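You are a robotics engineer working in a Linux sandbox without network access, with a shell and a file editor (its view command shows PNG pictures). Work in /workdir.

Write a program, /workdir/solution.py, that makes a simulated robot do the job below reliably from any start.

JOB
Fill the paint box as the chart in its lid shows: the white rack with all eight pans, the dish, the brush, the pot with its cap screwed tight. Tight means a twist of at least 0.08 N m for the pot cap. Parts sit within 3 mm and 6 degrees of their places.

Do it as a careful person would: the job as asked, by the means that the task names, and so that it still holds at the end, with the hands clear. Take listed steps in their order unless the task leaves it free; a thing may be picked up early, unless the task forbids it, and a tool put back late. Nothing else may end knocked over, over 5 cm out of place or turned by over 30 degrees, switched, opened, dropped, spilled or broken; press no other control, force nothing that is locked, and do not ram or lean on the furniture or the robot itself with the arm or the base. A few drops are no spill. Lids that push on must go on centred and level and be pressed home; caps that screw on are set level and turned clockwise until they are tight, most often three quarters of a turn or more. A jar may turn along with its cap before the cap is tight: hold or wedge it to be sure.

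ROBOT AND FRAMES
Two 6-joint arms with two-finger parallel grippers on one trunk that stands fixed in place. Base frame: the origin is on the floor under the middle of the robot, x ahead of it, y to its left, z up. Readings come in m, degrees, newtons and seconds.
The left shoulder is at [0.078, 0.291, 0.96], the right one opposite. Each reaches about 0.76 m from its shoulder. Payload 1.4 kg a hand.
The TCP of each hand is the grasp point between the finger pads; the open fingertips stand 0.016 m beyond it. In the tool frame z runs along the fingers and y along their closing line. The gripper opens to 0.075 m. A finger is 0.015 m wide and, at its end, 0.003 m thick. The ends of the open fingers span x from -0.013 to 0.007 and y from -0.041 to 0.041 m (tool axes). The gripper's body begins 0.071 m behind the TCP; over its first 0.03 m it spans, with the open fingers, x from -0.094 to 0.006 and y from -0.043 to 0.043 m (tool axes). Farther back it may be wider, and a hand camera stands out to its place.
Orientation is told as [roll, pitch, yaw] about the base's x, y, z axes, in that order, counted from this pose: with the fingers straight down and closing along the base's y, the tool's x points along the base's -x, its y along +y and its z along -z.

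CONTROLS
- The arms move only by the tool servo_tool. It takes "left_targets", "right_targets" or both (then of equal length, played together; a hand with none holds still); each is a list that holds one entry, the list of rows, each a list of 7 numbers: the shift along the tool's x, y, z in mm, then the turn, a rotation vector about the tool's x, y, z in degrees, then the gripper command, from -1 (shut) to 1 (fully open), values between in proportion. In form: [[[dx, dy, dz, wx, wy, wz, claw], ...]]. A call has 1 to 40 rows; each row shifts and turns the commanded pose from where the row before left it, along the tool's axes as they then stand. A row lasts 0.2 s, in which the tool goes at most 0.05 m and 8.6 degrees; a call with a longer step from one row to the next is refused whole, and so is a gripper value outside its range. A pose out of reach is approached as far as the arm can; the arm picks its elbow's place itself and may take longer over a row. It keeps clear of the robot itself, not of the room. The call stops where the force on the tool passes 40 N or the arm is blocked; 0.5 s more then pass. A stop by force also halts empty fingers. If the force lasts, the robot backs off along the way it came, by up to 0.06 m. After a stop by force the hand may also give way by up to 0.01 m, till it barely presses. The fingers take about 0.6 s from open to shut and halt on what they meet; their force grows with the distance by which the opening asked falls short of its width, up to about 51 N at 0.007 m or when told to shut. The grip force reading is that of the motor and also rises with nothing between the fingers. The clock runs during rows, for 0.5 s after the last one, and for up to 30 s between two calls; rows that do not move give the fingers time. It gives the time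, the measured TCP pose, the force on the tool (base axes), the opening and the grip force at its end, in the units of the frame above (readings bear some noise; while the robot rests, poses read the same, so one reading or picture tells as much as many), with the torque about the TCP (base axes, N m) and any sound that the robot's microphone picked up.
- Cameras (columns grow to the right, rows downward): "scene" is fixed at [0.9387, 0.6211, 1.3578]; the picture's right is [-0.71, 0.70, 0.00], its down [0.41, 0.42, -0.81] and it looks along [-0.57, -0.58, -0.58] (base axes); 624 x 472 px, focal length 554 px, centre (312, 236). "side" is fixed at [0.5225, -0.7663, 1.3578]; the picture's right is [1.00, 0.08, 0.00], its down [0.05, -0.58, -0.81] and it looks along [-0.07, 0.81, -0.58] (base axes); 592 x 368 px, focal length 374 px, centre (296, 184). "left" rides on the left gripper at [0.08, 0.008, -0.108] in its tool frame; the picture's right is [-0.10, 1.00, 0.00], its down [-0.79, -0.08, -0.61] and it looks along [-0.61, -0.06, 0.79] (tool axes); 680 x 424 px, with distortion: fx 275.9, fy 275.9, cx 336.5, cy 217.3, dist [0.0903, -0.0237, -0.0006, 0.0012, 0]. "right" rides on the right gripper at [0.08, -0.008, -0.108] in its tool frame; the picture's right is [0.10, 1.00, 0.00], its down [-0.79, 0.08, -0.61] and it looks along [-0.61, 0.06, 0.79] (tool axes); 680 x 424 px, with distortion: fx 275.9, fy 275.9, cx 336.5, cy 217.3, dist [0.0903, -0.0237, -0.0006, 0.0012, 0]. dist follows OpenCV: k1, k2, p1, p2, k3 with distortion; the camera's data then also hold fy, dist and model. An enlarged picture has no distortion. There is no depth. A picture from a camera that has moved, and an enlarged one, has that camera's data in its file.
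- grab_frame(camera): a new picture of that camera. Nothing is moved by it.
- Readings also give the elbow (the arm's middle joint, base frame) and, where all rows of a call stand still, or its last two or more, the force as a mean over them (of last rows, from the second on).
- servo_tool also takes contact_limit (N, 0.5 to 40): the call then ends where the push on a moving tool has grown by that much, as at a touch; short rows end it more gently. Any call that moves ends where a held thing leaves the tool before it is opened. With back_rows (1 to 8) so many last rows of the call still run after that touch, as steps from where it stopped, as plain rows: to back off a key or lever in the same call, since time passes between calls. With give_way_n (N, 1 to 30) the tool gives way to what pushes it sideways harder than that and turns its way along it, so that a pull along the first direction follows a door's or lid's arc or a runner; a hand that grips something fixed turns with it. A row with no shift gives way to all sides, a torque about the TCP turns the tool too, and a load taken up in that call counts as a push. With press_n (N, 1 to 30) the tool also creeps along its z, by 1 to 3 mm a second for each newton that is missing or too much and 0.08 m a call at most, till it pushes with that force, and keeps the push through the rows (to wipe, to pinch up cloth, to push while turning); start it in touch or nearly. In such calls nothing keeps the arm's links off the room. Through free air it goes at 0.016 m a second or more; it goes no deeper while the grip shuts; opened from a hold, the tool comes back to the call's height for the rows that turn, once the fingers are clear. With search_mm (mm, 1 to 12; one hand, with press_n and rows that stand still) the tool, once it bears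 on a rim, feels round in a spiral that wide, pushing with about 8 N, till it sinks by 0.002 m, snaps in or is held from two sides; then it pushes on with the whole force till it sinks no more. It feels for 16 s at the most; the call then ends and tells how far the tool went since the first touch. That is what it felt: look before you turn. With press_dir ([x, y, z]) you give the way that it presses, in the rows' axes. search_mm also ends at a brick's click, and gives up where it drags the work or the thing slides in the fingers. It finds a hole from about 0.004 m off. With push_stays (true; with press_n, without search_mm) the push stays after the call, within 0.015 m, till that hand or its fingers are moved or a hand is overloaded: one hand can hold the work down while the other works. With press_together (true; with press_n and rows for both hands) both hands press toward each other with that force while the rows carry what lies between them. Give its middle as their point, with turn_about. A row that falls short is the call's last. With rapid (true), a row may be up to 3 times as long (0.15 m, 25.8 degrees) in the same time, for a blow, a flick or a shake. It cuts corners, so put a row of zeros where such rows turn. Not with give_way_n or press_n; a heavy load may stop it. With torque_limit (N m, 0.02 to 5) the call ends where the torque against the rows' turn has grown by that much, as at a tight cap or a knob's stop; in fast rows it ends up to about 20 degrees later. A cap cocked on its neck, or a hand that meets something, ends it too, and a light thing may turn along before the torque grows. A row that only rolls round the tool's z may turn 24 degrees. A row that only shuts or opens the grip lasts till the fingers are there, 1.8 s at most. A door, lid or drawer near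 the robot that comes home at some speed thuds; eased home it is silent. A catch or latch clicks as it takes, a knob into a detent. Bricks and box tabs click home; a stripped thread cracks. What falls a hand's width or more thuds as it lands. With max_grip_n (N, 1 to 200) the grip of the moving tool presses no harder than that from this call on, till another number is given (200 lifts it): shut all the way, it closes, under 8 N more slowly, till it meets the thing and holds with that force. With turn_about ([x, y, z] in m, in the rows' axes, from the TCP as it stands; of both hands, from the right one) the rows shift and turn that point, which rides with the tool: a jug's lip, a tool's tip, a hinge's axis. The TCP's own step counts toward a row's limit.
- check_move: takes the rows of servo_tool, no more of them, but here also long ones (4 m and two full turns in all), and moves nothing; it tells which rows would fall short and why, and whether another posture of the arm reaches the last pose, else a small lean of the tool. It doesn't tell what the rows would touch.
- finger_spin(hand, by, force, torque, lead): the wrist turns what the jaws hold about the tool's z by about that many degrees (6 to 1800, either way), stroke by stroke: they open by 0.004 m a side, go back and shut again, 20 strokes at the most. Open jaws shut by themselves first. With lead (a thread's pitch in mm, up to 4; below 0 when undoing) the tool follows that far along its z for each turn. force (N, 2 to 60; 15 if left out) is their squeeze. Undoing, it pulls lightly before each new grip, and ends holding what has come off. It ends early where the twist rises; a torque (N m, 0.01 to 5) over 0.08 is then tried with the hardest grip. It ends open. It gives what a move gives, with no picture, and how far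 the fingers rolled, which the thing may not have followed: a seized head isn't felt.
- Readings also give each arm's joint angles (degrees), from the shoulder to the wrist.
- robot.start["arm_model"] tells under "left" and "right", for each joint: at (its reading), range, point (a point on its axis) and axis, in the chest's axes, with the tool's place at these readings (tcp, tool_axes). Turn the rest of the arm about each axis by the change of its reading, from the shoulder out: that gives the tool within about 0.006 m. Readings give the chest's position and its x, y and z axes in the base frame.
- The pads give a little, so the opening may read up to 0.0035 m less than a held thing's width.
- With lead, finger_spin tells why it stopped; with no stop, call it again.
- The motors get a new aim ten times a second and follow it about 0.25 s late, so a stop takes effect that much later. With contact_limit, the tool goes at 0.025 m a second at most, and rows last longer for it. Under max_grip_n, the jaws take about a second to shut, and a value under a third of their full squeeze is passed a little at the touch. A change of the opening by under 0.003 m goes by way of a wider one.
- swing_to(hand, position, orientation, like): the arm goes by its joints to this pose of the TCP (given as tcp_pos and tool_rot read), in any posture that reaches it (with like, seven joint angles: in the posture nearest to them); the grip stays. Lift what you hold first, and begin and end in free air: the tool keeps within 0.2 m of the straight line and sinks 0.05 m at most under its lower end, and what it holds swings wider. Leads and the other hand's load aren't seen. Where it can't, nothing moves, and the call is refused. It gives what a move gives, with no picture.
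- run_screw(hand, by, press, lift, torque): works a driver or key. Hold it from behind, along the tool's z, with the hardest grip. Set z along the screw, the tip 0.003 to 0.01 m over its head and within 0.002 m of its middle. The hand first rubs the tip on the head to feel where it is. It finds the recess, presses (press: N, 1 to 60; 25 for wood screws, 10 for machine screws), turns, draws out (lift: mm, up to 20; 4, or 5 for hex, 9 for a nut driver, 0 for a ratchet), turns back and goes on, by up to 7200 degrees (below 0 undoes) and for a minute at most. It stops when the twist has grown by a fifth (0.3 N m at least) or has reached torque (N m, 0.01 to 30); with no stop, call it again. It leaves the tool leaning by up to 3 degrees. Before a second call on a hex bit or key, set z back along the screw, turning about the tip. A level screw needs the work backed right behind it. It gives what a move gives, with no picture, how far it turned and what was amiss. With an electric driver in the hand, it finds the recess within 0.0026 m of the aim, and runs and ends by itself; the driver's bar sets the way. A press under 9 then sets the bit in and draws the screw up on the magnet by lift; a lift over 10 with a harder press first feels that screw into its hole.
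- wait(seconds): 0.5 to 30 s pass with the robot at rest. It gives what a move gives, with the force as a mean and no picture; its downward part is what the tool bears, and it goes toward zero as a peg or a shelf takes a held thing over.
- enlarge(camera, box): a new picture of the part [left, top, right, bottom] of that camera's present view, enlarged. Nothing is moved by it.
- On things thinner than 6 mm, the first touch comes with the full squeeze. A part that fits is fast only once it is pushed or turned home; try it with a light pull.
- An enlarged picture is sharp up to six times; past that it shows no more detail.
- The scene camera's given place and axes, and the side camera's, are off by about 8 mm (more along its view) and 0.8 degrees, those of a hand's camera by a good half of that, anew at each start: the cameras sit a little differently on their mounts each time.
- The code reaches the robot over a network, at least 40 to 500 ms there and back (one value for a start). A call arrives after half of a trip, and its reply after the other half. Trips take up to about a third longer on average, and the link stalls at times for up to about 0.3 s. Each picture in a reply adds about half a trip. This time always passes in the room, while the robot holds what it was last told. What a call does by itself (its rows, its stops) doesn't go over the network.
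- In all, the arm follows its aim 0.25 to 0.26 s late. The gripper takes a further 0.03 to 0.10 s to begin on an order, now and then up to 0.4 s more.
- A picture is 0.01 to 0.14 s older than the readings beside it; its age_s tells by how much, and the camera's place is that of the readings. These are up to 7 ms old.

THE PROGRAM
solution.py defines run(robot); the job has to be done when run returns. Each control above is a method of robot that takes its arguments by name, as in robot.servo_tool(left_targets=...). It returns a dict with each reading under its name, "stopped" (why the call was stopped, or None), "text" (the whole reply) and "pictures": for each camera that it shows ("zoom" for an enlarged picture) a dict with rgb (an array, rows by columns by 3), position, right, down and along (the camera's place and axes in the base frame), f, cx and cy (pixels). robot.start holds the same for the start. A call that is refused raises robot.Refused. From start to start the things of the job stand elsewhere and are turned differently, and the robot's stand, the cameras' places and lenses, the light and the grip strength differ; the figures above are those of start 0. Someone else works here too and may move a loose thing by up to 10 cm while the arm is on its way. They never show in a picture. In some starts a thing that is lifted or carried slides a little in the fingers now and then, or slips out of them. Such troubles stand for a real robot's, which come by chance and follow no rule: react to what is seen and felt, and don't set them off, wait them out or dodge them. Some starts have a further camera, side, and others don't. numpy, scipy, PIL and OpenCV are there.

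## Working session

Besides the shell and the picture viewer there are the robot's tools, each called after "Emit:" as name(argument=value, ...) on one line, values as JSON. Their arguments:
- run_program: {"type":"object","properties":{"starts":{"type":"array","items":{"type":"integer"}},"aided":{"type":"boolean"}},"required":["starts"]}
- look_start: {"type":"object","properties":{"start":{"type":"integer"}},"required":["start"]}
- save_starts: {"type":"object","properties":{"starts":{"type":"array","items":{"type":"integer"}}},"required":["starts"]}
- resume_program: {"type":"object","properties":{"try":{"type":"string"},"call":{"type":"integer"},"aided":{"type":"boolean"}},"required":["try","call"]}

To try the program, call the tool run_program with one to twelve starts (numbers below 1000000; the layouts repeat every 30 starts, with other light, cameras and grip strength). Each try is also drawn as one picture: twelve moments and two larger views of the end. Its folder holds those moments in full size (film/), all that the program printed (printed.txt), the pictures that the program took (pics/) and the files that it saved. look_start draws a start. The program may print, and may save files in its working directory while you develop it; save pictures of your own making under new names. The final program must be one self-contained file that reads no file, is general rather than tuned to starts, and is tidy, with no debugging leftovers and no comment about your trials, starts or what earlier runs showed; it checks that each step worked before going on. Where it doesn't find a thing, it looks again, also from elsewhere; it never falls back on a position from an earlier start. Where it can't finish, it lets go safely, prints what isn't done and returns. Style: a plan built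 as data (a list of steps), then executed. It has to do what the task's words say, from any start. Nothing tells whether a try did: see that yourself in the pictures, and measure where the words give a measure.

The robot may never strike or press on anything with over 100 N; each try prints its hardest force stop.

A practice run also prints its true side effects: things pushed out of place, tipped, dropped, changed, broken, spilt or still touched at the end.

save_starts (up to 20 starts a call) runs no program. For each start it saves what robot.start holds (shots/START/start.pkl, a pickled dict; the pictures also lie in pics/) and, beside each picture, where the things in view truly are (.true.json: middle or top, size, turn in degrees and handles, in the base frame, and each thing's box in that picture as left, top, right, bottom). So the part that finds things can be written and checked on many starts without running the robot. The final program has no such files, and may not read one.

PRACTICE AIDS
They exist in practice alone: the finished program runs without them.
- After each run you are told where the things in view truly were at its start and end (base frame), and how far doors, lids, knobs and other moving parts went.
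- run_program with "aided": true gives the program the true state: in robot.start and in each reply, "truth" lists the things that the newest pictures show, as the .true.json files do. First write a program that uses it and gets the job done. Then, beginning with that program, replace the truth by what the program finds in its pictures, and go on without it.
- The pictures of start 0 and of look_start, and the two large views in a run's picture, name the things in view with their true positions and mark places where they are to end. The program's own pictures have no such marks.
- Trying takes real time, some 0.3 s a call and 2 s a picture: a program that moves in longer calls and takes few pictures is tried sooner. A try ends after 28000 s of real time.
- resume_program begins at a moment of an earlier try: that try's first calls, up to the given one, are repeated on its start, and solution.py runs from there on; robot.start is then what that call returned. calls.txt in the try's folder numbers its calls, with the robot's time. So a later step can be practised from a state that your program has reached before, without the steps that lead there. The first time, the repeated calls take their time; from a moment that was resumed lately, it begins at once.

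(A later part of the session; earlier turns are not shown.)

View /tmp/a.png

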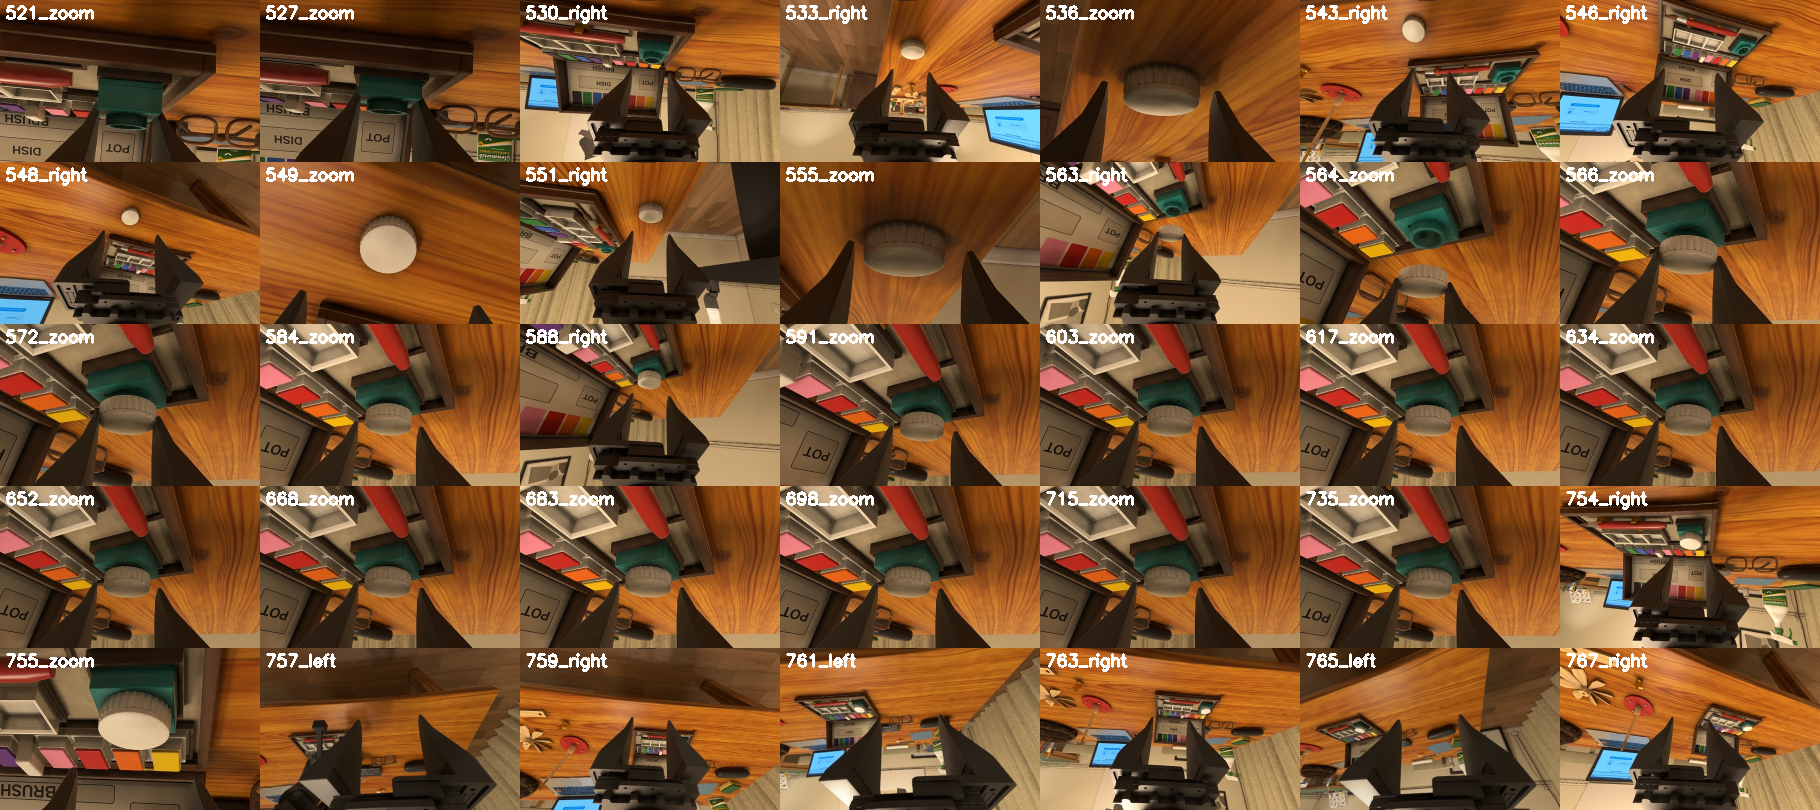

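```bash
cd /workdir && cat src/f_arm.py; cat dev/tr.py
```

```text
# ---------------------------------------------------------------- moving an arm with soft joints

# How far each joint trails its aim: after a long move, more for each N m of burden, and when nudged forward or back.
TRAIL, BURDENED_TRAIL = np.array([[0.34, 0.12, 0.08, 0.56, 0.6, 0.4], [0, 0.15, 0.15, 0, 0, 0]]) * DEG
BREAKAWAY = np.array([[0.26, 0.75, 0.32, 0.39, 0.49, 0.1], [0.25, 1.03, 0.45, 0.39, 0.5, 0.1]]) * DEG
# The robot keeps its last aim until the new one differs enough; a twitch of the last joint sees to that.
TWITCH = np.array([0, 0, 0, 0, 0, 0.65]) * DEG
TOOL_DOUBT, TOOL_JITTER = spread(1.1, 1.1, 0.28, 0.28), spread(0.15, 0.15, 0.04, 0.04)
NUDGE_SCATTER, NUDGE_REACH = np.array([0.2, 0.12, 0.13, 0.13, 0.11, 0.1]) * DEG, 2.5 * DEG
STIFFNESS = np.array([80, 80, 80, 10, 10, 10])
FULL_WIDTH = 0.075


def reported_pose(reply, hand):
    R = Rotation.from_euler("xyz", reply[f"{hand}_tool_rot"], degrees=True).as_matrix()
    return pose(R @ DOWN, reply[f"{hand}_tcp_pos"])


class Arm:
    """One arm. Postures are joint readings; poses are where the tool truly is, as the filter has it."""

    def __init__(self, robot, kalman, hand):
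        self.robot, self.hand = robot, hand
        pivot, L = shift(*shoulder(hand)), lever(-shoulder(hand))
        doubt = np.diag(np.r_[np.array([8, 2.5, 4]) * MM, np.array([0.3, 0.5, 0.15]) * DEG] ** 2)
        self.base = Frame(kalman, pivot @ pose(Ry(-DEG)) @ inverse(pivot), L @ doubt @ L.T)
        self.linkage = Linkage(kalman, hand, self.base)
        self.tool = Frame(kalman, np.eye(4), TOOL_DOUBT, self.linkage)
        self.aim = reported_pose(robot.start, hand)
        self.mount = inverse(self.aim) @ camera_pose(robot.start["pictures"][hand])
        self.camera = Frame(kalman, self.mount, spread(3, 5, 0.4, 0.4), self.tool)
        self.opening, self.width, self.breakaway = FULL_WIDTH, robot.start[f"{hand}_width"], BREAKAWAY.copy()
        self.linkage.read(joints(hand, self.aim))
        self.load = 0.0

    @property
    def q(self):
        return self.linkage.q

    def read(self, T):
        """Takes in a pose as the motors report it; the farther the arm went, the less its last error holds."""
        q = joints(self.hand, T)
        if q is not None:
            travel = np.abs(q - self.q).max()
            keep = np.exp(-travel / (30 * DEG))
            self.tool.local = nudge(np.eye(4), keep * offset(self.tool.local, np.eye(4)))
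            self.tool.fade(keep)
            self.tool.loosen((1 - keep ** 2) * TOOL_DOUBT + min(1, travel / (0.2 * DEG)) * TOOL_JITTER)
            swing = np.kron(np.eye(2), T[:3, :3].T) @ jacobian(self.hand, q, T[:3, 3])[:, 0] * min(abs(q - self.q)[0] / 2, 0.8 * PLAY)
            self.tool.loosen(np.outer(swing, swing))
            self.linkage.read(q)

    def posture(self, T):
        """The readings at which the tool, coming from where it is, truly is at a pose; or None."""
        q = joints(self.hand, inverse(self.base.local) @ T @ inverse(self.tool.local))
        if q is None:
            return None
        q = q - self.linkage.errors(q)
        if abs(q[0] - self.q[0]) > 0.05 * DEG:
            q[0] += self.linkage.play + PLAY * np.sign(q[0] - self.q[0])
        return q

    def pose_at(self, q):
        return self.base.local @ forward(self.hand, q + self.linkage.errors(q)) @ self.tool.local

    def body(self, q, width):
        points = body_points(self.hand, q + self.linkage.errors(q), width)
        return np.c_[apply(self.base.local, points[:, :3]), points[:, 3]]

    def rows_to(self, target):
        """The rows that aim the joints at a posture, higher by what the load makes them sag."""
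        claw, rows = float(np.clip(2 * self.opening / FULL_WIDTH - 1, -1, 1)), []
        q = target + jacobian(self.hand, target, forward(self.hand, target)[:3, 3])[2] * self.load / STIFFNESS
        start, way = self.aim, offset(forward(self.hand, q), self.aim)
        count = int(max(np.linalg.norm(way[:3]) / 0.048, np.linalg.norm(way[3:]) / (8.3 * DEG))) + 1
        for k in range(1, count + 1):
            step = inverse(self.aim) @ nudge(start, way * k / count)
            move, twist = (step[:3, 3] / MM).round(1), (turn_vector(step[:3, :3]) / DEG).round(2)
            self.aim = self.aim @ pose(turn(twist * DEG), move * MM)
            rows.append([*move.tolist(), *twist.tolist(), claw])
        return rows

    def send(self, aims, **options):
        """Aims the joints at each posture in turn, and gives the robot's last reply."""
        rows = [row for target in aims for row in self.rows_to(target)]
        for first in range(0, len(rows), 40):
            try:
                reply = self.robot.servo_tool(**{f"{self.hand}_targets": [rows[first:first + 40]]}, **options)
            except self.robot.Refused as refusal:
                reply = {**self.robot.wait(seconds=0.5), "stopped": str(refusal)}
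            self.width = reply[f"{self.hand}_width"]
            self.read(reported_pose(reply, self.hand))
            short = [key for key in reply if "out of reach" in key]
            if reply["stopped"] or short:
                self.renew_aim(reply)
                raise Trouble(f"the {self.hand} arm was stopped: {reply['stopped'] or short[0]}")
        return reply

    def renew_aim(self, reply):
        """After a stop the robot's aim is not known; a swing to where the tool stands sets it."""
        self.aim = reported_pose(reply, self.hand)
        with contextlib.suppress(self.robot.Refused):
            reply = self.robot.swing_to(hand=self.hand, position=reply[f"{self.hand}_tcp_pos"], orientation=reply[f"{self.hand}_tool_rot"])
            self.read(reported_pose(reply, self.hand))

    def trail(self, q):
        return TRAIL + BURDENED_TRAIL * np.abs(burden(self.hand, q))

    def follow(self, postures, pace=3.5 * DEG, **options):
        """Goes through postures, aiming ahead by what the joints trail, and comes to rest without strain."""
        aims, last = [], self.q
        for q in postures:
            lead = self.trail(q) * np.tanh((q - last) / (0.3 * DEG))
            count = int(max(np.abs(q - last).max() / pace, np.abs(offset(forward(self.hand, q), forward(self.hand, last))[3:]).sum() / (1.7 * pace))) + 1
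            aims += [last + (q - last) * k / count + lead for k in range(1, count + 1)]
            last = q
        return self.send([*aims, aims[-1] + TWITCH, aims[-1] - TWITCH, last + TWITCH, last], **options)

    def glide(self, T, pace=1.0 * DEG):
        """Goes to a pose nearby, about straight."""
        start = self.tool.pose
        way = offset(T, start)
        count = int(np.linalg.norm(way[:3]) / 0.03) + 1
        postures = [self.posture(nudge(start, way * k / count)) for k in range(1, count + 1)]
        if min(map(room, postures)) < 0:
            raise Trouble(f"the {self.hand} arm cannot reach there")
        self.follow(postures, pace)

    def drag(self, T):
        """Pulls something over the table, aiming beyond the pose by what friction holds back."""
        beyond = np.zeros(6)
        for _ in range(5):
            self.glide(nudge(T, beyond), 0.7 * DEG)
            left = offset(T, self.tool.pose) / UNITS * [1, 1, 0, 0, 0, 1]
            if np.abs(left).max() < 2.5:
                break
            beyond += np.clip(left, -12, 12) * UNITS
        self.send([self.q + TWITCH, self.q])

    def error(self, T, point):
        """The twist, at a point given in the tool's frame, that would bring the tool to a pose."""
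        return offset(T @ shift(*point), self.tool.pose @ shift(*point))

    def settle(self, T, point, tolerance):
        """Nudges as few joints as will do until the tool is at a pose, within a tolerance in mm and degrees."""
        tolerance, misses = np.array(tolerance) * UNITS, []
        for _ in range(8):
            error = self.error(T, point) / tolerance
            misses.append(np.abs(error).max())
            if misses[-1] < 1 or len(misses) > 3 and min(misses[-3:]) > max(2.5, 0.8 * misses[-4]):
                break
            J = jacobian(self.hand, self.q, apply(forward(self.hand, self.q), np.array(point))) / tolerance[:, None]
            J, error, options = np.vstack([J, np.eye(6) / NUDGE_REACH]), np.pad(error, (0, 6)), []
            for moved in list(itertools.product((False, True), repeat=6))[1:]:
                change = np.linalg.lstsq(J * moved, error, rcond=1e-9)[0] * moved
                options.append((((J @ change - error) ** 2).sum() + 0.5 * ((J * NUDGE_SCATTER * moved) ** 2).sum(), tuple(change)))
            change = np.array(min(options)[1])
            change *= min(1, 1.5 * NUDGE_REACH / np.abs(change).max())
            if room(self.q + change) < -0.5:
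                break
            self.nudge_joints(change)

    def nudge_joints(self, change):
        """Breaks the joints loose for a small change, and learns how much that takes."""
        start, sign = self.q, np.sign(change)
        if sign[0]:
            change[0] += self.linkage.play + PLAY * sign[0]
        side, joint = (sign < 0).astype(int), np.arange(6)
        peak = start + change + sign * self.breakaway[side, joint]
        self.send([peak + TWITCH, peak - TWITCH, peak + TWITCH, start + change - TWITCH, start + change])
        self.breakaway[side, joint] += 0.5 * sign * np.clip(start + change - self.q, -0.3 * DEG, 0.3 * DEG)
        self.breakaway = np.clip(self.breakaway, BREAKAWAY - 0.3 * DEG, BREAKAWAY + 0.5 * DEG)

    def strain(self, force, point):
        """How far beyond the joints to aim for the tool to push with a force at a point."""
        J = jacobian(self.hand, self.q, apply(forward(self.hand, self.q), np.array(point)))
        return J[:3].T @ force / STIFFNESS

    def press(self, newtons, point):
        """Pushes straight down on what the tool touches, and lets off again."""
        strain = self.strain(-newtons * UP, point)
        strain += self.trail(self.q) * np.tanh(strain / (0.5 * DEG))
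        ramp = np.linspace(0, 1, int(np.abs(strain).max() / (2 * DEG)) + 3)[1:]
        start = self.q
        self.send([start + strain * share for share in (*ramp, 1, 1)])
        pressed = self.q
        self.send([pressed + (start + strain - pressed) * (1 - share) for share in ramp])

    def grip(self, opening, **options):
        """Sets the jaws and waits for them; they take longer to shut gently than to open."""
        self.opening = opening
        self.send([self.q] * (3 if opening else 6), **options)
"""dev: wraps the job with logging"""
import sys,time,traceback,os
from dbg import *
from rec import Rec
class T: pass
class Halt(BaseException): pass
INV={b:a for a,b in NAME.items()}
def install(robot,pics=True):
    G=T();G.robot=robot;G.n=0;G.job=None
    os.makedirs('dbg',exist_ok=True)
    def clock():
        for n,k,r in robot.log[::-1]:
            if 'clock' in r: return r['clock']
    def P(*a): print('[%d %.0f]'%(len(robot.log)-1,clock()),*a,file=G.f,flush=True)
    G.P=P;G.f=open('trace.txt','w')
    def wrap(cls,name,after=None,before=None):
        o=getattr(cls,name)
        def f(self,*a,**k):
            if before: before(self,*a,**k)
            r=o(self,*a,**k)
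            if after: after(self,r,*a,**k)
            return r
        setattr(cls,name,f)
    def lean(m): return np.arccos(-m.hold[2,2])/DEG*np.sign(LEANS[m.grasp%len(LEANS)]+1e-6)
    def terr(part):
        t=robot.truth.get(INV.get(part.name))
        return '' if not t else 'err %s z %.3f tilt %s'%(perr(part.name,part.pose,tpose(t)).round(1),t['centre'][2],t['tilt'])
    wrap(Job,'approach',before=lambda s,m:P('PICK',m.part.name,m.arm.hand,'w',m.grip.width,'lean %.0f cost %.1f %.1f'%(lean(m),m.pick.cost,m.place.cost if m.place else -1),'HANDOVER' if m.taking else 'spot' if m.spot is not None else '','q',(m.arm.posture(m.part.pose@m.pick.turn@m.hold)/DEG).round()),
        after=lambda s,r,m:P(' approached',r,terr(m.part)))
    wrap(Job,'lift',after=lambda s,r,m:P(' held w %.1f'%(m.arm.width*1e3),'in hand',offset(m.part.local,inverse(m.hold))*U))
    def tru(part,home,seat):
        if INV[part.name] not in robot.truth or INV[home.name] not in robot.truth: return ''
        R=robot.truth[INV[home.name]];t=robot.truth[INV[part.name]];Th=tpose(R);Th[2,3]=R['foot_top_z'][0]
        per={'pot':90,'rack':180}.get(home.name,360)*DEG;d=yaw_of(home.pose)-yaw_of(Th);Th=Th@pose(Rz(np.round(d/per)*per))
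        p=apply(inverse(Th),np.array(t['centre']))-seat[:3,3];p[2]-=part.shape.middle[2]
        return 'true %s yaw %.0f tilt %s'%((p*1e3).round(1),t['yaw']-R['yaw'],t['tilt'])
    G.tru=tru
    def off(part,home,seat): return (offset(inverse(home.pose)@part.pose,seat)*U).round(1)
    wrap(Job,'sight',after=lambda s,r,m,home,seat:P('  sight',off(m.part,home,seat),'q',G.q[-2:],tru(m.part,home,seat)))
    def cs(s,r,view,parts):
        for p in parts:
            st=[x for x in G.plan if x.part==p.name][0]
            P(' SEAT' if p.seat is not None else ' UNSEATED',p.name,G.fits.get(p.name),off(p,p.home,p.seat)if p.seat is not None else '',tru(p,p.home,st.seat))
    wrap(Job,'check_seats',after=cs)
    def wb(s): G.plan=s.plan
    wrap(Job,'work_through',before=wb)
    wrap(Job,'recover',before=lambda s,m:P(' recover',m.part.name,sys.exc_info()[1]))
    def att(action,*a):
        try: action(*a)
        except Trouble as t: P('TROUBLE',t)
        except Exception: P('TROUBLE BUG');traceback.print_exc(file=G.f);print(traceback.format_exc()[-300:])
    sol.attempt=att
    def lim(s,*a,**k):
        if clock()>G.limit: raise Halt()
    G.limit=2300;wrap(World,'view',before=lim)
    wrap(Job,'look_about',before=lambda s,p:P(' ABOUT',p.name,terr(p)))
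    def ls(s,r,v,st):
        if s.parts[st.part].found: P('   found on seat',st.part,s.parts[st.part].seat is not None)
    wrap(Job,'look_on_seat',after=ls)
    wrap(World,'rummage',after=lambda s,r,v,p:P('   rummage',p.name,[round(g.score,2) for g in r]))
    wrap(World,'bear_out',after=lambda s,r,v,p,g:P('   rummage borne out',p.name,'found' if p.found else 'no',terr(p),'tilt %.0f z %.3f'%(np.arccos(np.clip(p.pose[2,2],-1,1))/DEG,apply(p.pose,p.shape.middle)[2])))
    wrap(World,'tell_side',after=lambda s,r,v,p:P('   side found',p.name,r,'up %.2f'%p.pose[2,2],terr(p)))
    wrap(Job,'rake',before=lambda s,m:P(' RAKE',m.part.name,robot.truth[INV[m.part.name]]['centre'] if INV[m.part.name] in robot.truth else ''),after=lambda s,r,m:P(' set raked',m.part.found,m.part.pose[:2,3]*1e3,robot.truth[INV[m.part.name]]['centre'] if INV[m.part.name] in robot.truth else '',terr(m.part)))
    wrap(Job,'clasp',before=lambda s,m,t,q:m.part.name=='cap' and q not in(15,25) and P('   squeeze',q))
    wrap(Job,'set_down',before=lambda s,m:P(' set down at',m.spot[:2,3]*1e3,round(yaw_of(m.spot)/DEG)),after=lambda s,r,m:P(' set',m.part.pose[:2,3]*1e3,terr(m.part)))
    wrap(Job,'wind',after=lambda s,r,st,m,u:P('   LOG %.1f'%(s.depth(st)/MM),r,tru(m.part,s.parts['pot'],st.seat)))
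    wrap(Frame,'surprise',after=lambda s,r,*a:P('   surprise %.1f'%r))
    wrap(Arm,'glide',after=lambda s,r,X,*a,**k:np.abs(s.error(X,PAD)[:3]).max()>.003 and P('  glide err',(s.error(X,PAD)*U).round(1)))
    G.nud=0
    def nb(s,c): G.nud+=1
    wrap(Arm,'nudge_joints',before=nb)
    def sa(s,r,X,p,t): (G.nud>4 or np.abs(s.error(X,p)*U/t).max()>1) and P('  settle',G.nud,(s.error(X,p)*U).round(1));G.nud=0
    wrap(Arm,'settle',after=sa)
    def pb(s,*a,**k): G.T0=s.tool.pose
    wrap(Arm,'press',before=pb,after=lambda s,r,*a,**k:P('  press moved',(offset(s.tool.pose@shift(*PAD),G.T0@shift(*PAD))*U).round(1),'F',robot.log[-2][2].get(s.hand+'_wrist_force')))
    def snd(s,r,*a,**k):
        x={k:v for k,v in r.items() if 'sound' in k or 'hear' in k}
        if x: P('   SOUND',x)
    wrap(Arm,'send',after=snd)
    def tb(s,v,p): G.was=p.found
    wrap(World,'track',before=tb,after=lambda s,r,v,p:(not p.found or not p.small and p.handling and 'q0.' in G.fits.get(p.name,'') and float(G.fits[p.name][1:5])<.5 and float(G.fits[p.name][-4:])>.3) and P('   LOST' if not p.found else '   weak',p.name,G.fits[p.name],terr(p)))
    G.q=[];G.view=None;G.fits={}
    def oa(s,r,view,part,*a):
        G.q.append(float(round(r.quality,2)));G.fits[part.name]='q%.2f c%.2f s%.2f'%(r.quality,r.colours,r.shown)
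        if r.quality<GOOD_FIT and r.shown>.5: P('   poor',part.name,'%.2f %.2f'%(r.quality,r.shown))
    wrap(World,'observe',after=oa)
    def db(s,v,p,*a,**k): G.before=p.local
    wrap(World,'detect',before=db,after=lambda s,r,view,part,*a,**k:np.abs(part.local-G.before).max()>1e-9 and P('   found',part.name,(part.pose[:2,3]*1e3).round(),terr(part)))
    def flush():
        if G.view and pics:
            v,n=G.view;w=G.job.world;v.T=v.camera.pose
            cv2.imwrite('dbg/%04d.jpg'%n,draw(v,w.items()+w.hands(),1),[1,80])
        G.view=None
    G.flush=flush
    def va(s,r,*a,**k): G.view=(r,len(robot.log)-1)
    wrap(World,'view',before=lambda *a,**k:flush(),after=va)
    wrap(Arm,'send',before=lambda *a,**k:flush())
    def ji(s,r,*a): G.job=s
    wrap(Job,'__init__',after=ji)
    return G
def main(robot,body,pics=True):
    robot=Rec(robot);G=install(robot,pics);t0=time.process_time()
    try: body(robot,G)
    except Halt: print('HALT')
    except Exception: traceback.print_exc(file=G.f);print(traceback.format_exc()[-300:])
    G.flush();G.P('cpu %.0f'%(time.process_time()-t0));robot.save()
    if G.job:
        t=G.job.world.table;cv2.imwrite('table.png',np.dstack([t.near_known*60,t.known*120,np.nan_to_num(t.covered)*255]).astype(np.uint8)[::-1,::-1])

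def inject(G,names,seed=None,chance=1.0):
    """dev: lets go of a carried part at a random moment of its first carry"""
    robot=G.robot;rng=np.random.default_rng(seed or int(abs(robot.start['left_tcp_pos'][0])*1e5+robot.start['left_joint angles'][0]*10));G.left=None;todo=set(names)
    o=Job.lift
    def take(s,m):
        o(s,m)
        if m.part.name in todo and rng.random()<chance: todo.discard(m.part.name);G.left=[int(rng.uniform(1,75)),m]
    Job.lift=take
    inner=robot.__getattr__('servo_tool')
    def servo(**k):
        if G.left:
            n,m=G.left;key=m.arm.hand+'_targets'
            if not m.part.held: G.left=None
            elif key in k:
                rows=k[key][0]
                if n>=len(rows): G.left[0]-=len(rows)
                else:
                    G.left=None;claw=2*(m.grip.width+9)/75-1
                    r=inner(**{key:[(rows[:n]+[r[:6]+[claw] for r in rows[n:n+2]])]})
                    r=inner(**{key:[[[0]*6+[-1]]*2]});r['stopped']='dev drop'
                    t=robot.truth[INV[m.part.name]];G.P('DROP',m.part.name,'from',(m.part.pose[:3,3]*1e3).round(),'to',t['centre'],t['tilt'])
                    return r
        return inner(**k)
    robot.servo_tool=servo
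```

```bash
cd /workdir; ls -t dev | head -30; ls tools; cat dev/dbg.py dev/rec.py; cat tools/tv.sh; cat tools/ed.py
```

```text
final042.py
sol.py
__pycache__
final036.py
sol035.py
tr.py
sol032.py
rp.py
sol031.py
sol030.py
sol028.py
sol019.py
rec.py
glides.pkl
sights.pkl
dbg.py
geo.py
h.py
G.json
vis.py
kin.py
__pycache__
ba.py
build.py
c0.py
c1.py
c2.py
c3.py
c4.py
c5.py
ch.py
col.py
d1.py
d2.py
d3.py
d4.py
d5.py
e1.py
ed.py
f1.py
fb.py
g1.py
g2.py
g3.py
gl.py
im.py
j1.py
j2.py
k1.py
k2.py
k3.py
m1.py
mm.py
mont.py
p1.py
p2.py
p3.py
p4.py
p5.py
p6.py
p7.py
p8.py
pm.py
q1.py
q10.py
q11.py
q2.py
q3.py
q4.py
q5.py
q6.py
q7.py
q8.py
q9.py
r1.py
r2.py
r3.py
r4.py
r5.py
r6.py
reach.py
reach2.py
reach3.py
rect.py
s1.py
s2.py
s3.py
s4.py
s5.py
s6.py
s7.py
sl.py
summ.py
summ2.py
t1.py
t2.py
t3.py
t4.py
t5.py
t6.py
tags.py
tv.sh
tw.sh
u1.py
v1.py
v2.py
v3.py
v4.py
w1.py
w2.py
wrap_flip.py
wrap_survey.py
wrap_topple.py
wrapper.py
x1.py
x2.py
x3.py
x4.py
x5.py
y1.py
z1.py
z2.py
z3.py
import sys; sys.path.insert(0,'/workdir/tools')
from sol import *
import sol
from mont import mont
np.set_printoptions(precision=2,suppress=True,linewidth=170)
U=np.repeat([1e3,1/DEG],3)
NAME={'paint box':'box','pan rack':'rack','mixing dish':'dish','paint brush':'brush','water pot':'pot','pot cap':'cap',**{c+' paint pan':c for c in PAINTS}}
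def tpose(t): return on_table(*t['centre'][:2],(t['yaw']+90)*DEG)
def truths(tr): return {NAME[n]:tpose(t) for n,t in tr.items() if n in NAME}
def perr(name,T,Tt):
    per={'pot':90,'cap':1e-3,'box':360,'brush':360}.get(name,180);d=(yaw_of(T)-yaw_of(Tt))/DEG
    return np.r_[(T[:2,3]-Tt[:2,3])*1e3,(d+per/2)%per-per/2]
def draw(view,items,k=1,others=()):
    im=cv2.resize(np.clip(view.rgb[:,:,::-1],0,255).astype(np.uint8),None,fx=k,fy=k,interpolation=cv2.INTER_CUBIC)
    for i,(shape,T) in enumerate(items):
        o=Outline(view,shape,T,[*items[:i],*items[i+1:],*others],2000,1.5)
        for u in view.project(apply(T,o.points)): cv2.circle(im,tuple(int(x) for x in (((u+.5)*k-.5)*8).round()),5,(0,255,0),-1,cv2.LINE_AA,3)
    return im
import pickle,time,cv2,numpy as np
class Rec:
    """Wraps the robot; logs calls, with pictures as PNG/JPEG bytes."""
    def __init__(s,robot):
        s._r=robot;s.start=robot.start;s.Refused=robot.Refused;s.log=[('start',{},s.pack(robot.start))];s.truth={}
        s.note(robot.start)
    def note(s,r):
        for t in r.get('truth',[]): s.truth[t['name']]=t
    def pack(s,r):
        r={k:v for k,v in r.items() if k not in('arm_model',)}
        if r.get('pictures'): r['pictures']={k:{**p,'rgb':cv2.imencode('.png',p['rgb'])[1]} for k,p in r['pictures'].items()}
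        return r
    def __getattr__(s,name):
        def call(**k):
            r=getattr(s._r,name)(**k);s.log.append((name,k,s.pack(r)));s.note(r);return r
        return call
    def save(s,name='rec.pkl'):
        for i in range(0,len(s.log),200): pickle.dump(s.log[i:i+200],open(name+str(i//200),'wb'))
def unpack(r):
    r=dict(r)
    if r.get('pictures'): r['pictures']={k:{**p,'rgb':cv2.imdecode(p['rgb'],1)} for k,p in r['pictures'].items()}
    return r
def load(run):
    import glob
    return [x for f in sorted(glob.glob(f'/workdir/runs/{run}/rec.pkl*'),key=lambda f:int(f.split('pkl')[1])) for x in pickle.load(open(f,'rb'))]
class Replay:
    class Refused(Exception): pass
    def __init__(s,run):
        s.log=load(run);s.start=unpack(s.log[0][2]);s.i=0;s.truth={t['name']:t for t in s.start.get('truth',[])}
    def __getattr__(s,name):
        def call(**k):
            if name=='enlarge' and s.log[s.i+1][0]!='enlarge':
                n,kk,r=s.log[s.i];p=list(unpack(r)['pictures'].values())[0];print('(no zoom)');return {'pictures':{'zoom':p}}
            s.i+=1;n,kk,r=s.log[s.i]
            if (n in('enlarge','grab_frame'))!=(name in('enlarge','grab_frame')): raise RuntimeError(f'replay {s.i}: {n} vs {name}')
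            r=unpack(r)
            for t in r.get('truth',[]): s.truth[t['name']]=t
            if n in('enlarge','grab_frame'):
                p=list(r['pictures'].values())[0];r['pictures']={'zoom':p,kk['camera']:p}
            return r
        return call
#!/bin/bash
grep "PICK\|DROP\|ABOUT\|rummage\|recover\|squeeze\|TROUB\|UNSEAT\|SOUND\|poor\|LOST\|weak\|set\b\|cpu\|found\|approached False" runs/$1/trace.txt | cut -c1-${2:-150}
def sub(f,a,b,n=1):
    f='/workdir/'+f;s=open(f).read();assert a in s,(f,a);assert n==0 or s.count(a)==n,(s.count(a),a);open(f,'w').write(s.replace(a,b))

def between(f,a,b,new):
    s=open(f).read();i=s.index(a);j=s.index(b,i);open(f,'w').write(s[:i]+new+s[j:])
```

```bash
cd /workdir && grep -n -A14 "def pot_shape\|def cap_shape\|def rack_shape\|^class Shape\|def placed" src/b_shapes.py; grep -n -A22 "def looks_plain\|def ways_of_lying" src/c_vision.py; cat src/e_filter.py | sed -n 1,111p
```

```text
12:class Shape:
13-    """A union of convex solids, each given by its corners and material, with points along its edges."""
14-
15-    def __init__(self, solids, step):
16-        planes, first, colours, points, tangents, skin = [], [], [], [], [], []
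17-        for corners, material in solids:
18-            corners = np.asarray(corners, float) * MM
19-            hull = ConvexHull(corners)
20-            _, faces, face_of = np.unique(hull.equations.round(5) + 0.0, axis=0, return_index=True, return_inverse=True)
21-            face_of = face_of.ravel()
22-            first.append(len(planes))
23-            planes += list(hull.equations[faces])
24-            colours += [COLOURS[material]] * len(faces)
25-            for i, k in np.argwhere(face_of[:, None] < face_of[hull.neighbors]):
26-                a, b = corners[np.delete(hull.simplices[i], k)]
--
96:def placed(T, solids):
97-    return [(apply(T, np.asarray(corners, float) * MM) / MM, material) for corners, material in solids]
98-
99-
100-# The box's x points from its front to its hinge; long things lie along their own y; z is 0 underneath.
101-LINING, WELL_FLOOR = 8.2, 3.8 * MM
102-WELLS = [side * (20.5 + 25.5 * k) for side, k in [(1, 3), (1, 2), (1, 1), (1, 0), (-1, 0), (-1, 1), (-1, 2), (-1, 3)]]
103-POCKETS = {"rack": (39.5, 0, 18.3, 111.4, 13.2), "dish": (-8, -30, 18.3, 60.5, 12.2),
104-           "pot": (-21, 85, 20.3, 20.3, 16.2), "brush": (-48, -30, 9.6, 81.4, 10.8)}
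105-HINGE = pose(Ry(110 * DEG), (0.0695, 0, 0.018))
106-SWATCHES = apply(HINGE, np.array([(-107, y, 25.5) for y in WELLS]) * MM)
107-CHART_PAPER = apply(HINGE, np.array([(-83, y, 25.5) for y in WELLS]) * MM)
108-BRUSH_AXIS = pose(Rx(-np.pi / 2), (0, 0, 0.006))
109-
110-
--
128:def rack_shape(pans=()):
129-    """The rack, with the pans that are given by their paint and well."""
130-    solids = slab(18.1, 109.4, 0.8, 3.4, "hollow") + slab(11.6, 5.3, 3.4, 26.5, "white")
131-    for y in WELLS:
132-        solids += walls(0, y, 15.2, 9.5, 3.4, 9.4, 2.9, "white", 0.8, 3.7)
133-    for paint, y in pans:
134-        solids += placed(shift(0, y, WELL_FLOOR), pan_solids(paint))
135-    return Shape(solids, 2.5)
136-
137-
138-def dish_shape():
139-    solids = slab(16.3, 58.2, 0.8, 2.3, "hollow")
140-    for y in (-40.1, 0, 40.1):
141-        solids += walls(0, y, 16.3, 18.1, 0.8, 15.8, 1.8, "white")
142-    return Shape(solids, 2.5)
--
157:def pot_shape():
158-    return Shape(slab(19.9, 19.9, 0.8, 20.1, "teal") + tube(11.6, 14.5, 20.1, 27.8, "teal"), 2)
159-
160-
161:def cap_shape():
162-    return Shape(lathe([(18.6, 0.8), (18.6, 10.7), (18.4, 11.5)], "white", 32), 2)
163-
164-
165-def stand_shape():
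166-    """A red foot with an upright rod, which is no part of the job and must not be knocked over."""
167-    return Shape(lathe([(55, 0.8), (55, 6)], "handle", 32) + slab(7, 7, 6, 40, "beech") + slab(3.5, 3.5, 40, 197, "beech"), 4)
168-
169-
170-def finger_solids(side):
171-    """In the tool's frame with the hand shut: sections of z, back x, front x, inner y and outer y."""
172-    sections = [(16, -5.7, 6.5, 0, 2.85), (-10.4, -27.7, 6.3, 0.5, 7.6), (-20, -37.6, 6.6, 1.5, 11.2),
173-                (-41.9, -55.4, 6.4, 2.3, 20.5), (-55, -96, 6.5, 2, 26), (-70, -96, 6.5, 2, 26)]
174-    return [([(x, side * y, z) for z, *sizes in sections[k:k + 2] for x in sizes[:2] for y in sizes[2:]], "hand")
175-            for k in range(5)]
239:def looks_plain(view, shape, T):
240-    """Whether the middle of a shape's upper or under side, whichever is up, shows no edges."""
241-    x, y = np.meshgrid(*[np.arange(-half, half, 2 * MM) for half in 0.3 * (shape.high - shape.low)[:2]])
242-    top = np.full(x.shape, shape.high[2] if T[2, 2] > 0 else shape.low[2])
243-    grey = view.sample(view.project(apply(T, np.dstack([x, y, top])))).sum(2)
244-    return np.percentile(np.hypot(*np.gradient(grey)), 90) < 0.1 * grey.mean()
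245-
246-
247-def fit_floor(view, points, origin):
248-    """The doubt that no number of edge points takes away, as the shapes are not exact."""
249-    middle = points.mean(0)
250-    ray, size = middle - view.eye, np.linalg.norm(points.std(0))
251-    across = 0.08 * MM + 0.25 * np.linalg.norm(ray) / view.f
252-    floor = np.diag(np.repeat([across, across / size], 3) ** 2)
253-    floor[:3, :3] += np.outer(ray, ray) * (1.3 * across / size) ** 2
254-    return lever(origin - middle) @ floor @ lever(origin - middle).T
255-
256-
257-def measure(view, shape, prior, doubt, others):
258-    """Fits a shape that is expected at a pose, within a doubt, to the edges in a view."""
259-    T, expectation = search(view, shape, prior, doubt, others), np.linalg.inv(doubt)
260-    for reach in (6, 4, 3, 2):
261-        if reach in (6, 3):
--
301:def ways_of_lying(view, shape, point, faces, others):
302-    """The poses that fit best of those in which a shape lies on one of some faces near a point, at whatever height."""
303-    reach = 0.3 * shape.radius + 0.009
304-    grid = np.array([(x, y, 0) for x in np.linspace(-reach, reach, 13) for y in np.linspace(-reach, reach, 13)])
305-    pixels = view.project(point + grid)
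306-    ground = np.percentile(np.maximum(view.eye[2] + view.trace(others, pixels)[0] * view.rays(pixels)[:, 2], TABLE), 75)
307-    blur, ray, ways = max(1, 0.09 * reach * view.f / np.linalg.norm(point - view.eye)), point - view.eye, []
308-    for face, yaw in itertools.product(faces, np.arange(0, 2 * np.pi, min(15 * DEG, 0.008 / shape.radius))):
309-        height = min(ground, TABLE + 0.025) + np.abs(face[2]) @ (shape.high - shape.middle)
310-        T = pose(Rz(yaw) @ face, view.eye + ray * (height - view.eye[2]) / ray[2]) @ shift(*-shape.middle)
311-        outline = Outline(view, shape, T, [], 400, 2.5)
312-        if len(outline.points) > 12:
313-            poses = np.array([shift(*step) @ T for step in grid])
314-            scores = outline.scores(poses, blur)
315-            ways.append((scores.max(), poses[scores.argmax()]))
316-    return sorted(ways, key=lambda way: -way[0])[:8]
# ---------------------------------------------------------------- what is known about where things are

class Filter:
    """A Kalman filter over the errors of all frames, six numbers to each."""

    def __init__(self):
        self.frames, self.cov = [], np.zeros((0, 0))

    def update(self, H, information, pull, floor):
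        gain = self.cov @ H.T @ np.linalg.inv(np.eye(6) + information @ (H @ self.cov @ H.T + floor))
        self.cov = self.cov - gain @ information @ H @ self.cov
        self.cov = (self.cov + self.cov.T) / 2
        for frame, twist in zip(self.frames, (gain @ pull).reshape(-1, 6)):
            frame.correct(twist)

    def mix(self, slot, rows):
        """Replaces the errors in a slot by a linear mix of all errors."""
        self.cov[slot] = rows @ self.cov
        self.cov[:, slot] = self.cov @ rows.T


class Frame:
    """An uncertain pose that rides on a parent frame, or stands in the room."""

    def __init__(self, kalman, local, doubt, parent=None):
        self.kalman, self.slot = kalman, slice(len(kalman.cov), len(kalman.cov) + 6)
        kalman.frames.append(self)
        kalman.cov = np.pad(kalman.cov, (0, 6))
        self.reset(local, doubt, parent)

    @property
    def outer(self):
        return self.parent.pose if self.parent else np.eye(4)

    @property
    def pose(self):
        return self.outer @ self.local

    def own_slope(self, point):
        return lever(point - self.pose[:3, 3]) @ np.kron(np.eye(2), self.outer[:3, :3])

    def slope(self, point):
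        """How the twist at a point that rides on this frame depends on the filter's errors."""
        H = self.parent.slope(point) if self.parent else np.zeros((6, len(self.kalman.cov)))
        H[:, self.slot] += self.own_slope(point)
        return H

    def correct(self, twist):
        self.local = nudge(self.local, twist)

    def loosen(self, doubt):
        self.kalman.cov[self.slot, self.slot] += doubt

    def fade(self, share):
        self.kalman.cov[self.slot] *= share
        self.kalman.cov[:, self.slot] *= share

    def reset(self, local, doubt, parent=None):
        self.local, self.parent = local, parent
        self.fade(0)
        self.loosen(doubt)

    def attach(self, parent):
        """Lets the frame ride on another parent from where it is."""
        T = self.pose
        H = self.slope(T[:3, 3]) - (parent.slope(T[:3, 3]) if parent else 0)
        self.parent = parent
        self.local = inverse(self.outer) @ T
        self.kalman.mix(self.slot, np.kron(np.eye(2), self.outer[:3, :3].T) @ H)

    def against(self, other, local):
        """The offset from a pose on another frame, in that frame's axes, and how it depends on the errors."""
        point = self.pose[:3, 3]
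        H = np.kron(np.eye(2), other.pose[:3, :3].T) @ (self.slope(point) - other.slope(point))
        return offset(inverse(other.pose) @ self.pose, local), H

    def expect(self, other, local, within):
        """Tells the filter that the pose on another frame is about this, within some mm and degrees."""
        off, H = self.against(other, local)
        information = np.diag((np.array(within) * UNITS) ** -2.0)
        self.kalman.update(H, information, -information @ off, 0)

    def surprise(self, other, local, within):
        """By how many deviations the frame seems to be off a pose on another frame."""
        off, H = self.against(other, local)
        return deviations(off, H @ self.kalman.cov @ H.T + np.diag(np.array(within) * UNITS) ** 2)


class Linkage(Frame):
    """An arm's joints: they are off their readings by offsets, by the first one's play and by the wrist's sag."""

    def __init__(self, kalman, hand, base):
        super().__init__(kalman, np.eye(4), np.diag(np.array([0.5, 1, 1, 2, 1.3, 2.3]) * DEG) ** 2, base)
        self.hand, self.offsets, self.play, self.q = hand, np.zeros(6), 0.0, None

    def errors(self, q):
        return self.offsets + WRIST_GIVE * burden(self.hand, q) + self.play * np.eye(6)[0]

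    def read(self, q):
        if self.q is not None:
            self.play = np.clip(self.play - (q - self.q)[0], -PLAY, PLAY)
        self.q = q
        self.correct(np.zeros(6))

    def own_slope(self, point):
        J = jacobian(self.hand, self.q + self.offsets, apply(inverse(self.outer), point))
        return np.kron(np.eye(2), self.outer[:3, :3]) @ J

    def correct(self, twist):
        self.offsets = self.offsets + twist
        self.local = forward(self.hand, self.q + self.errors(self.q))
```

```bash
cd /workdir && nproc; sed -n 1,120p src/c_vision.py | grep -v '^\s*$' | sed -n 1,75p; sed -n 257,300p src/c_vision.py; cat runs/043_start335/pics/854_zoom.json; sed -n 124,130p src/b_shapes.py
```

```text
2
# ---------------------------------------------------------------- finding and measuring shapes in a picture
SHEEN = np.array([18, 16, 14])
CELL = 0.002
TABLE_CELLS = np.stack(np.meshgrid(np.arange(0.22, 0.86, CELL), np.arange(-0.66, 0.62, CELL), [TABLE], indexing="ij"), -1)[:, :, 0]
# A fit: the pose, how well edges and colours agree with it, the share in view, and what it tells the filter.
Fit = namedtuple("Fit", "pose quality colours shown information pull floor")
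NO_FIT = Fit(None, 0.0, 0.0, 0.0, None, None, None)
def mismatch(rgb, colour):
    """The squared distance of colours from a material's, which shade may darken and sheen may lighten."""
    colour = np.asarray(colour, np.float32)
    cov = 0.17 ** 2 * np.outer(colour, colour) + np.outer(SHEEN, SHEEN) + 55 * np.eye(3)
    return (((rgb - colour) @ np.linalg.cholesky(np.linalg.inv(cov)).astype(np.float32)) ** 2).sum(-1)
def likeness(rgb, colour):
    """The chance that colours are a material's, rather than the table's or something else's."""
    own, table = (np.exp(-0.5 * mismatch(rgb, c)) for c in (colour, COLOURS["table"]))
    return own / (own + table + 0.003)
def wooden(rgb):
    red, green, blue = np.moveaxis(rgb + 1.0, -1, 0)
    return (np.abs((green - 0.6 * blue) / red - 0.42) < 0.13) & (blue / red < 0.48) & (red > 0.3 * COLOURS["table"][0])
def closed(image, size):
    return cv2.morphologyEx(image, cv2.MORPH_CLOSE, np.ones((size, size)))
def camera_pose(picture):
    U, _, V = np.linalg.svd(np.c_[picture["right"], picture["down"], picture["along"]])
    return pose(U @ V, picture["position"])
class View:
    """A picture without distortion, brought to the brightness of COLOURS by the table in it, unless that lies in deep shade."""
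    def __init__(self, picture, name, camera, exposures):
        rgb, self.f, self.name, self.camera, self.T = picture["rgb"], float(picture["f"]), name, camera, camera.pose
        self.centre, self.size = np.array([picture["cx"], picture["cy"]]) - 0.5, np.array(rgb.shape[1::-1])
        if "dist" in picture:
            rgb = self.straighten(rgb, picture.get("fy", self.f), np.array(picture["dist"], float))
        red, green, blue = rgb[::4, ::4].reshape(-1, 3).T + 1.0
        table = (np.abs(green / red - 0.54) < 0.1) & (blue / red < 0.28)
        if not exposures or table.mean() > 0.15:
            exposures.append(np.median(red[table]) / COLOURS["table"][0] if table.any() else 1.0)
        exposure = max(exposures[-1], 0.7 * np.percentile(exposures, 80))
        self.rgb, self.blurred = rgb.astype(np.float32) / np.float32(exposure), {}
    def straighten(self, rgb, fy, distortion):
        lens = np.array([[self.f, 0, self.centre[0]], [0, fy, self.centre[1]], [0, 0, 1]])
        border = np.array([[[0, 0]], [[0, self.centre[1]]], [[self.centre[0], 0]]], float)
        rays = cv2.undistortPoints(border, lens, distortion)
        self.f = (np.linalg.norm(border - self.centre, axis=2) / np.linalg.norm(rays, axis=2)).max()
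        ideal = np.array([[self.f, 0, self.centre[0]], [0, self.f, self.centre[1]], [0, 0, 1]])
        maps = cv2.initUndistortRectifyMap(lens, distortion, None, ideal, rgb.shape[1::-1], cv2.CV_32FC1)
        return cv2.remap(rgb, *maps, cv2.INTER_CUBIC, borderMode=cv2.BORDER_REPLICATE)
    @property
    def eye(self):
        return self.T[:3, 3]
    def project(self, points):
        local = (points - self.eye) @ self.T[:3, :3]
        return self.f * local[..., :2] / np.maximum(local[..., 2:], 1e-3) + self.centre
    def rays(self, pixels):
        rays = np.c_[(pixels - self.centre) / self.f, np.ones(len(pixels))] @ self.T[:3, :3].T
        return rays / np.linalg.norm(rays, axis=1)[:, None]
    def inside(self, pixels):
        return ((pixels > 3) & (pixels < self.size - 4)).all(-1)
    def sample(self, pixels, blur=0.7):
        """The colours at a two-dimensional array of pixels."""
        blur = round(blur, 1)
        if blur not in self.blurred:
            self.blurred[blur] = cv2.GaussianBlur(self.rgb, (0, 0), blur)
        pixels = np.clip(pixels, -9, 4000).astype(np.float32)
        return cv2.remap(self.blurred[blur], pixels[..., 0], pixels[..., 1], cv2.INTER_LINEAR, borderMode=cv2.BORDER_REPLICATE)
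    def looks_down_on(self, point):
        return self.eye[2] - point[2] > 0.36 * np.linalg.norm(self.eye - point)
    def shaded(self, colours, pixels):
        """The colours expected at some pixels, each as dark or light as the picture has those of its kind."""
        shades = (self.sample(pixels[None])[0] * colours).sum(1) / (colours ** 2).sum(1)
        kinds = np.unique(colours.round(), axis=0, return_inverse=True)[1].ravel()
        for kind in range(kinds.max() + 1):
            shades[kinds == kind] = np.median(np.r_[shades[kinds == kind], 1, 1])
        return colours * np.clip(shades, 0.4, 1.25)[:, None]
    def beside(self, items):
        """A mask of the pixels that the items leave free."""
        mask = np.ones(self.size[::-1], np.float32)
def measure(view, shape, prior, doubt, others):
    """Fits a shape that is expected at a pose, within a doubt, to the edges in a view."""
    T, expectation = search(view, shape, prior, doubt, others), np.linalg.inv(doubt)
    for reach in (6, 4, 3, 2):
        if reach in (6, 3):
            outline = Outline(view, shape, T, others, 2000, 1.5)
            if len(outline.points) < 12:
                return NO_FIT
        if reach < 4:
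            outline.allow_for_shade(T)
        found, strength = outline.match(T, reach)
        for share in (0.6, 0.45, 0.3, 0.25):
            misfit, J = outline.misfit(T, found), outline.slopes(T, outline.across)
            weight = outline.weight * strength / (1 + (misfit / max(0.8, reach * share)) ** 2) ** 2
            weight *= 2 * min(1, 40 / max(weight.sum(), 1e-9))
            information = J.T @ (J * weight[:, None])
            T = nudge(T, np.linalg.solve(information + expectation, J.T @ (weight * misfit) - expectation @ offset(T, prior)))
    edges = np.average(strength * np.exp(-0.5 * (outline.misfit(T, found) / 1.3) ** 2), weights=outline.weight)
    shown, colours = surface_check(view, shape, T, others)
    floor = fit_floor(view, apply(T, outline.points), T[:3, 3])
    return Fit(T, edges, min(1, 0.25 + colours), shown, information, (information + expectation) @ offset(T, prior), floor)


def spot(view, colours, patch, yaws, others):
    """The few places and headings where a patch of some colours shows best on the table, beside other things."""
    hx, hy, height = np.array(patch) * MM
    rgb = cv2.GaussianBlur(view.rgb, (0, 0), 0.7)
    mask = view.from_above(np.max([likeness(rgb, COLOURS[colour]) for colour in colours], axis=0) * view.beside(others), height)
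    n = int(np.hypot(hx, hy) / CELL) + 6
    x, y = np.mgrid[-n:n + 1, -n:n + 1] * CELL
    responses = []
    for yaw in yaws:
        outside = np.maximum(np.abs(x * np.cos(yaw) + y * np.sin(yaw)) - hx, np.abs(y * np.cos(yaw) - x * np.sin(yaw)) - hy)
        core, ring = outside <= 0, (outside > 0.004) & (outside < 0.01)
        responses.append(cv2.filter2D(mask, -1, (core / core.sum() - 0.8 * ring / ring.sum()).astype(np.float32),
                                      borderType=cv2.BORDER_CONSTANT))
    best, places = np.max(responses, axis=0), []
    while len(places) < 3 and best.max() > 0.15:
        i, j = np.unravel_index(best.argmax(), best.shape)
        places.append(on_table(*TABLE_CELLS[i, j, :2], yaws[np.argmax([r[i, j] for r in responses])]))
        best[np.linalg.norm(TABLE_CELLS - TABLE_CELLS[i, j], axis=2) < 0.025] = 0
    return places


{"position": [0.433, -0.1886, 0.9905], "right": [-0.2438, 0.9683, -0.0539], "down": [0.4064, 0.1524, 0.9009], "along": [0.8806, 0.1977, -0.4307], "f": 633.4, "cx": 17.9, "cy": 425.6, "age_s": 0.025}                        + block((-137.5, -1.5), (-125, 125), (26, 30), "wood")), 6)


@functools.cache
def rack_shape(pans=()):
    """The rack, with the pans that are given by their paint and well."""
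    solids = slab(18.1, 109.4, 0.8, 3.4, "hollow") + slab(11.6, 5.3, 3.4, 26.5, "white")
```

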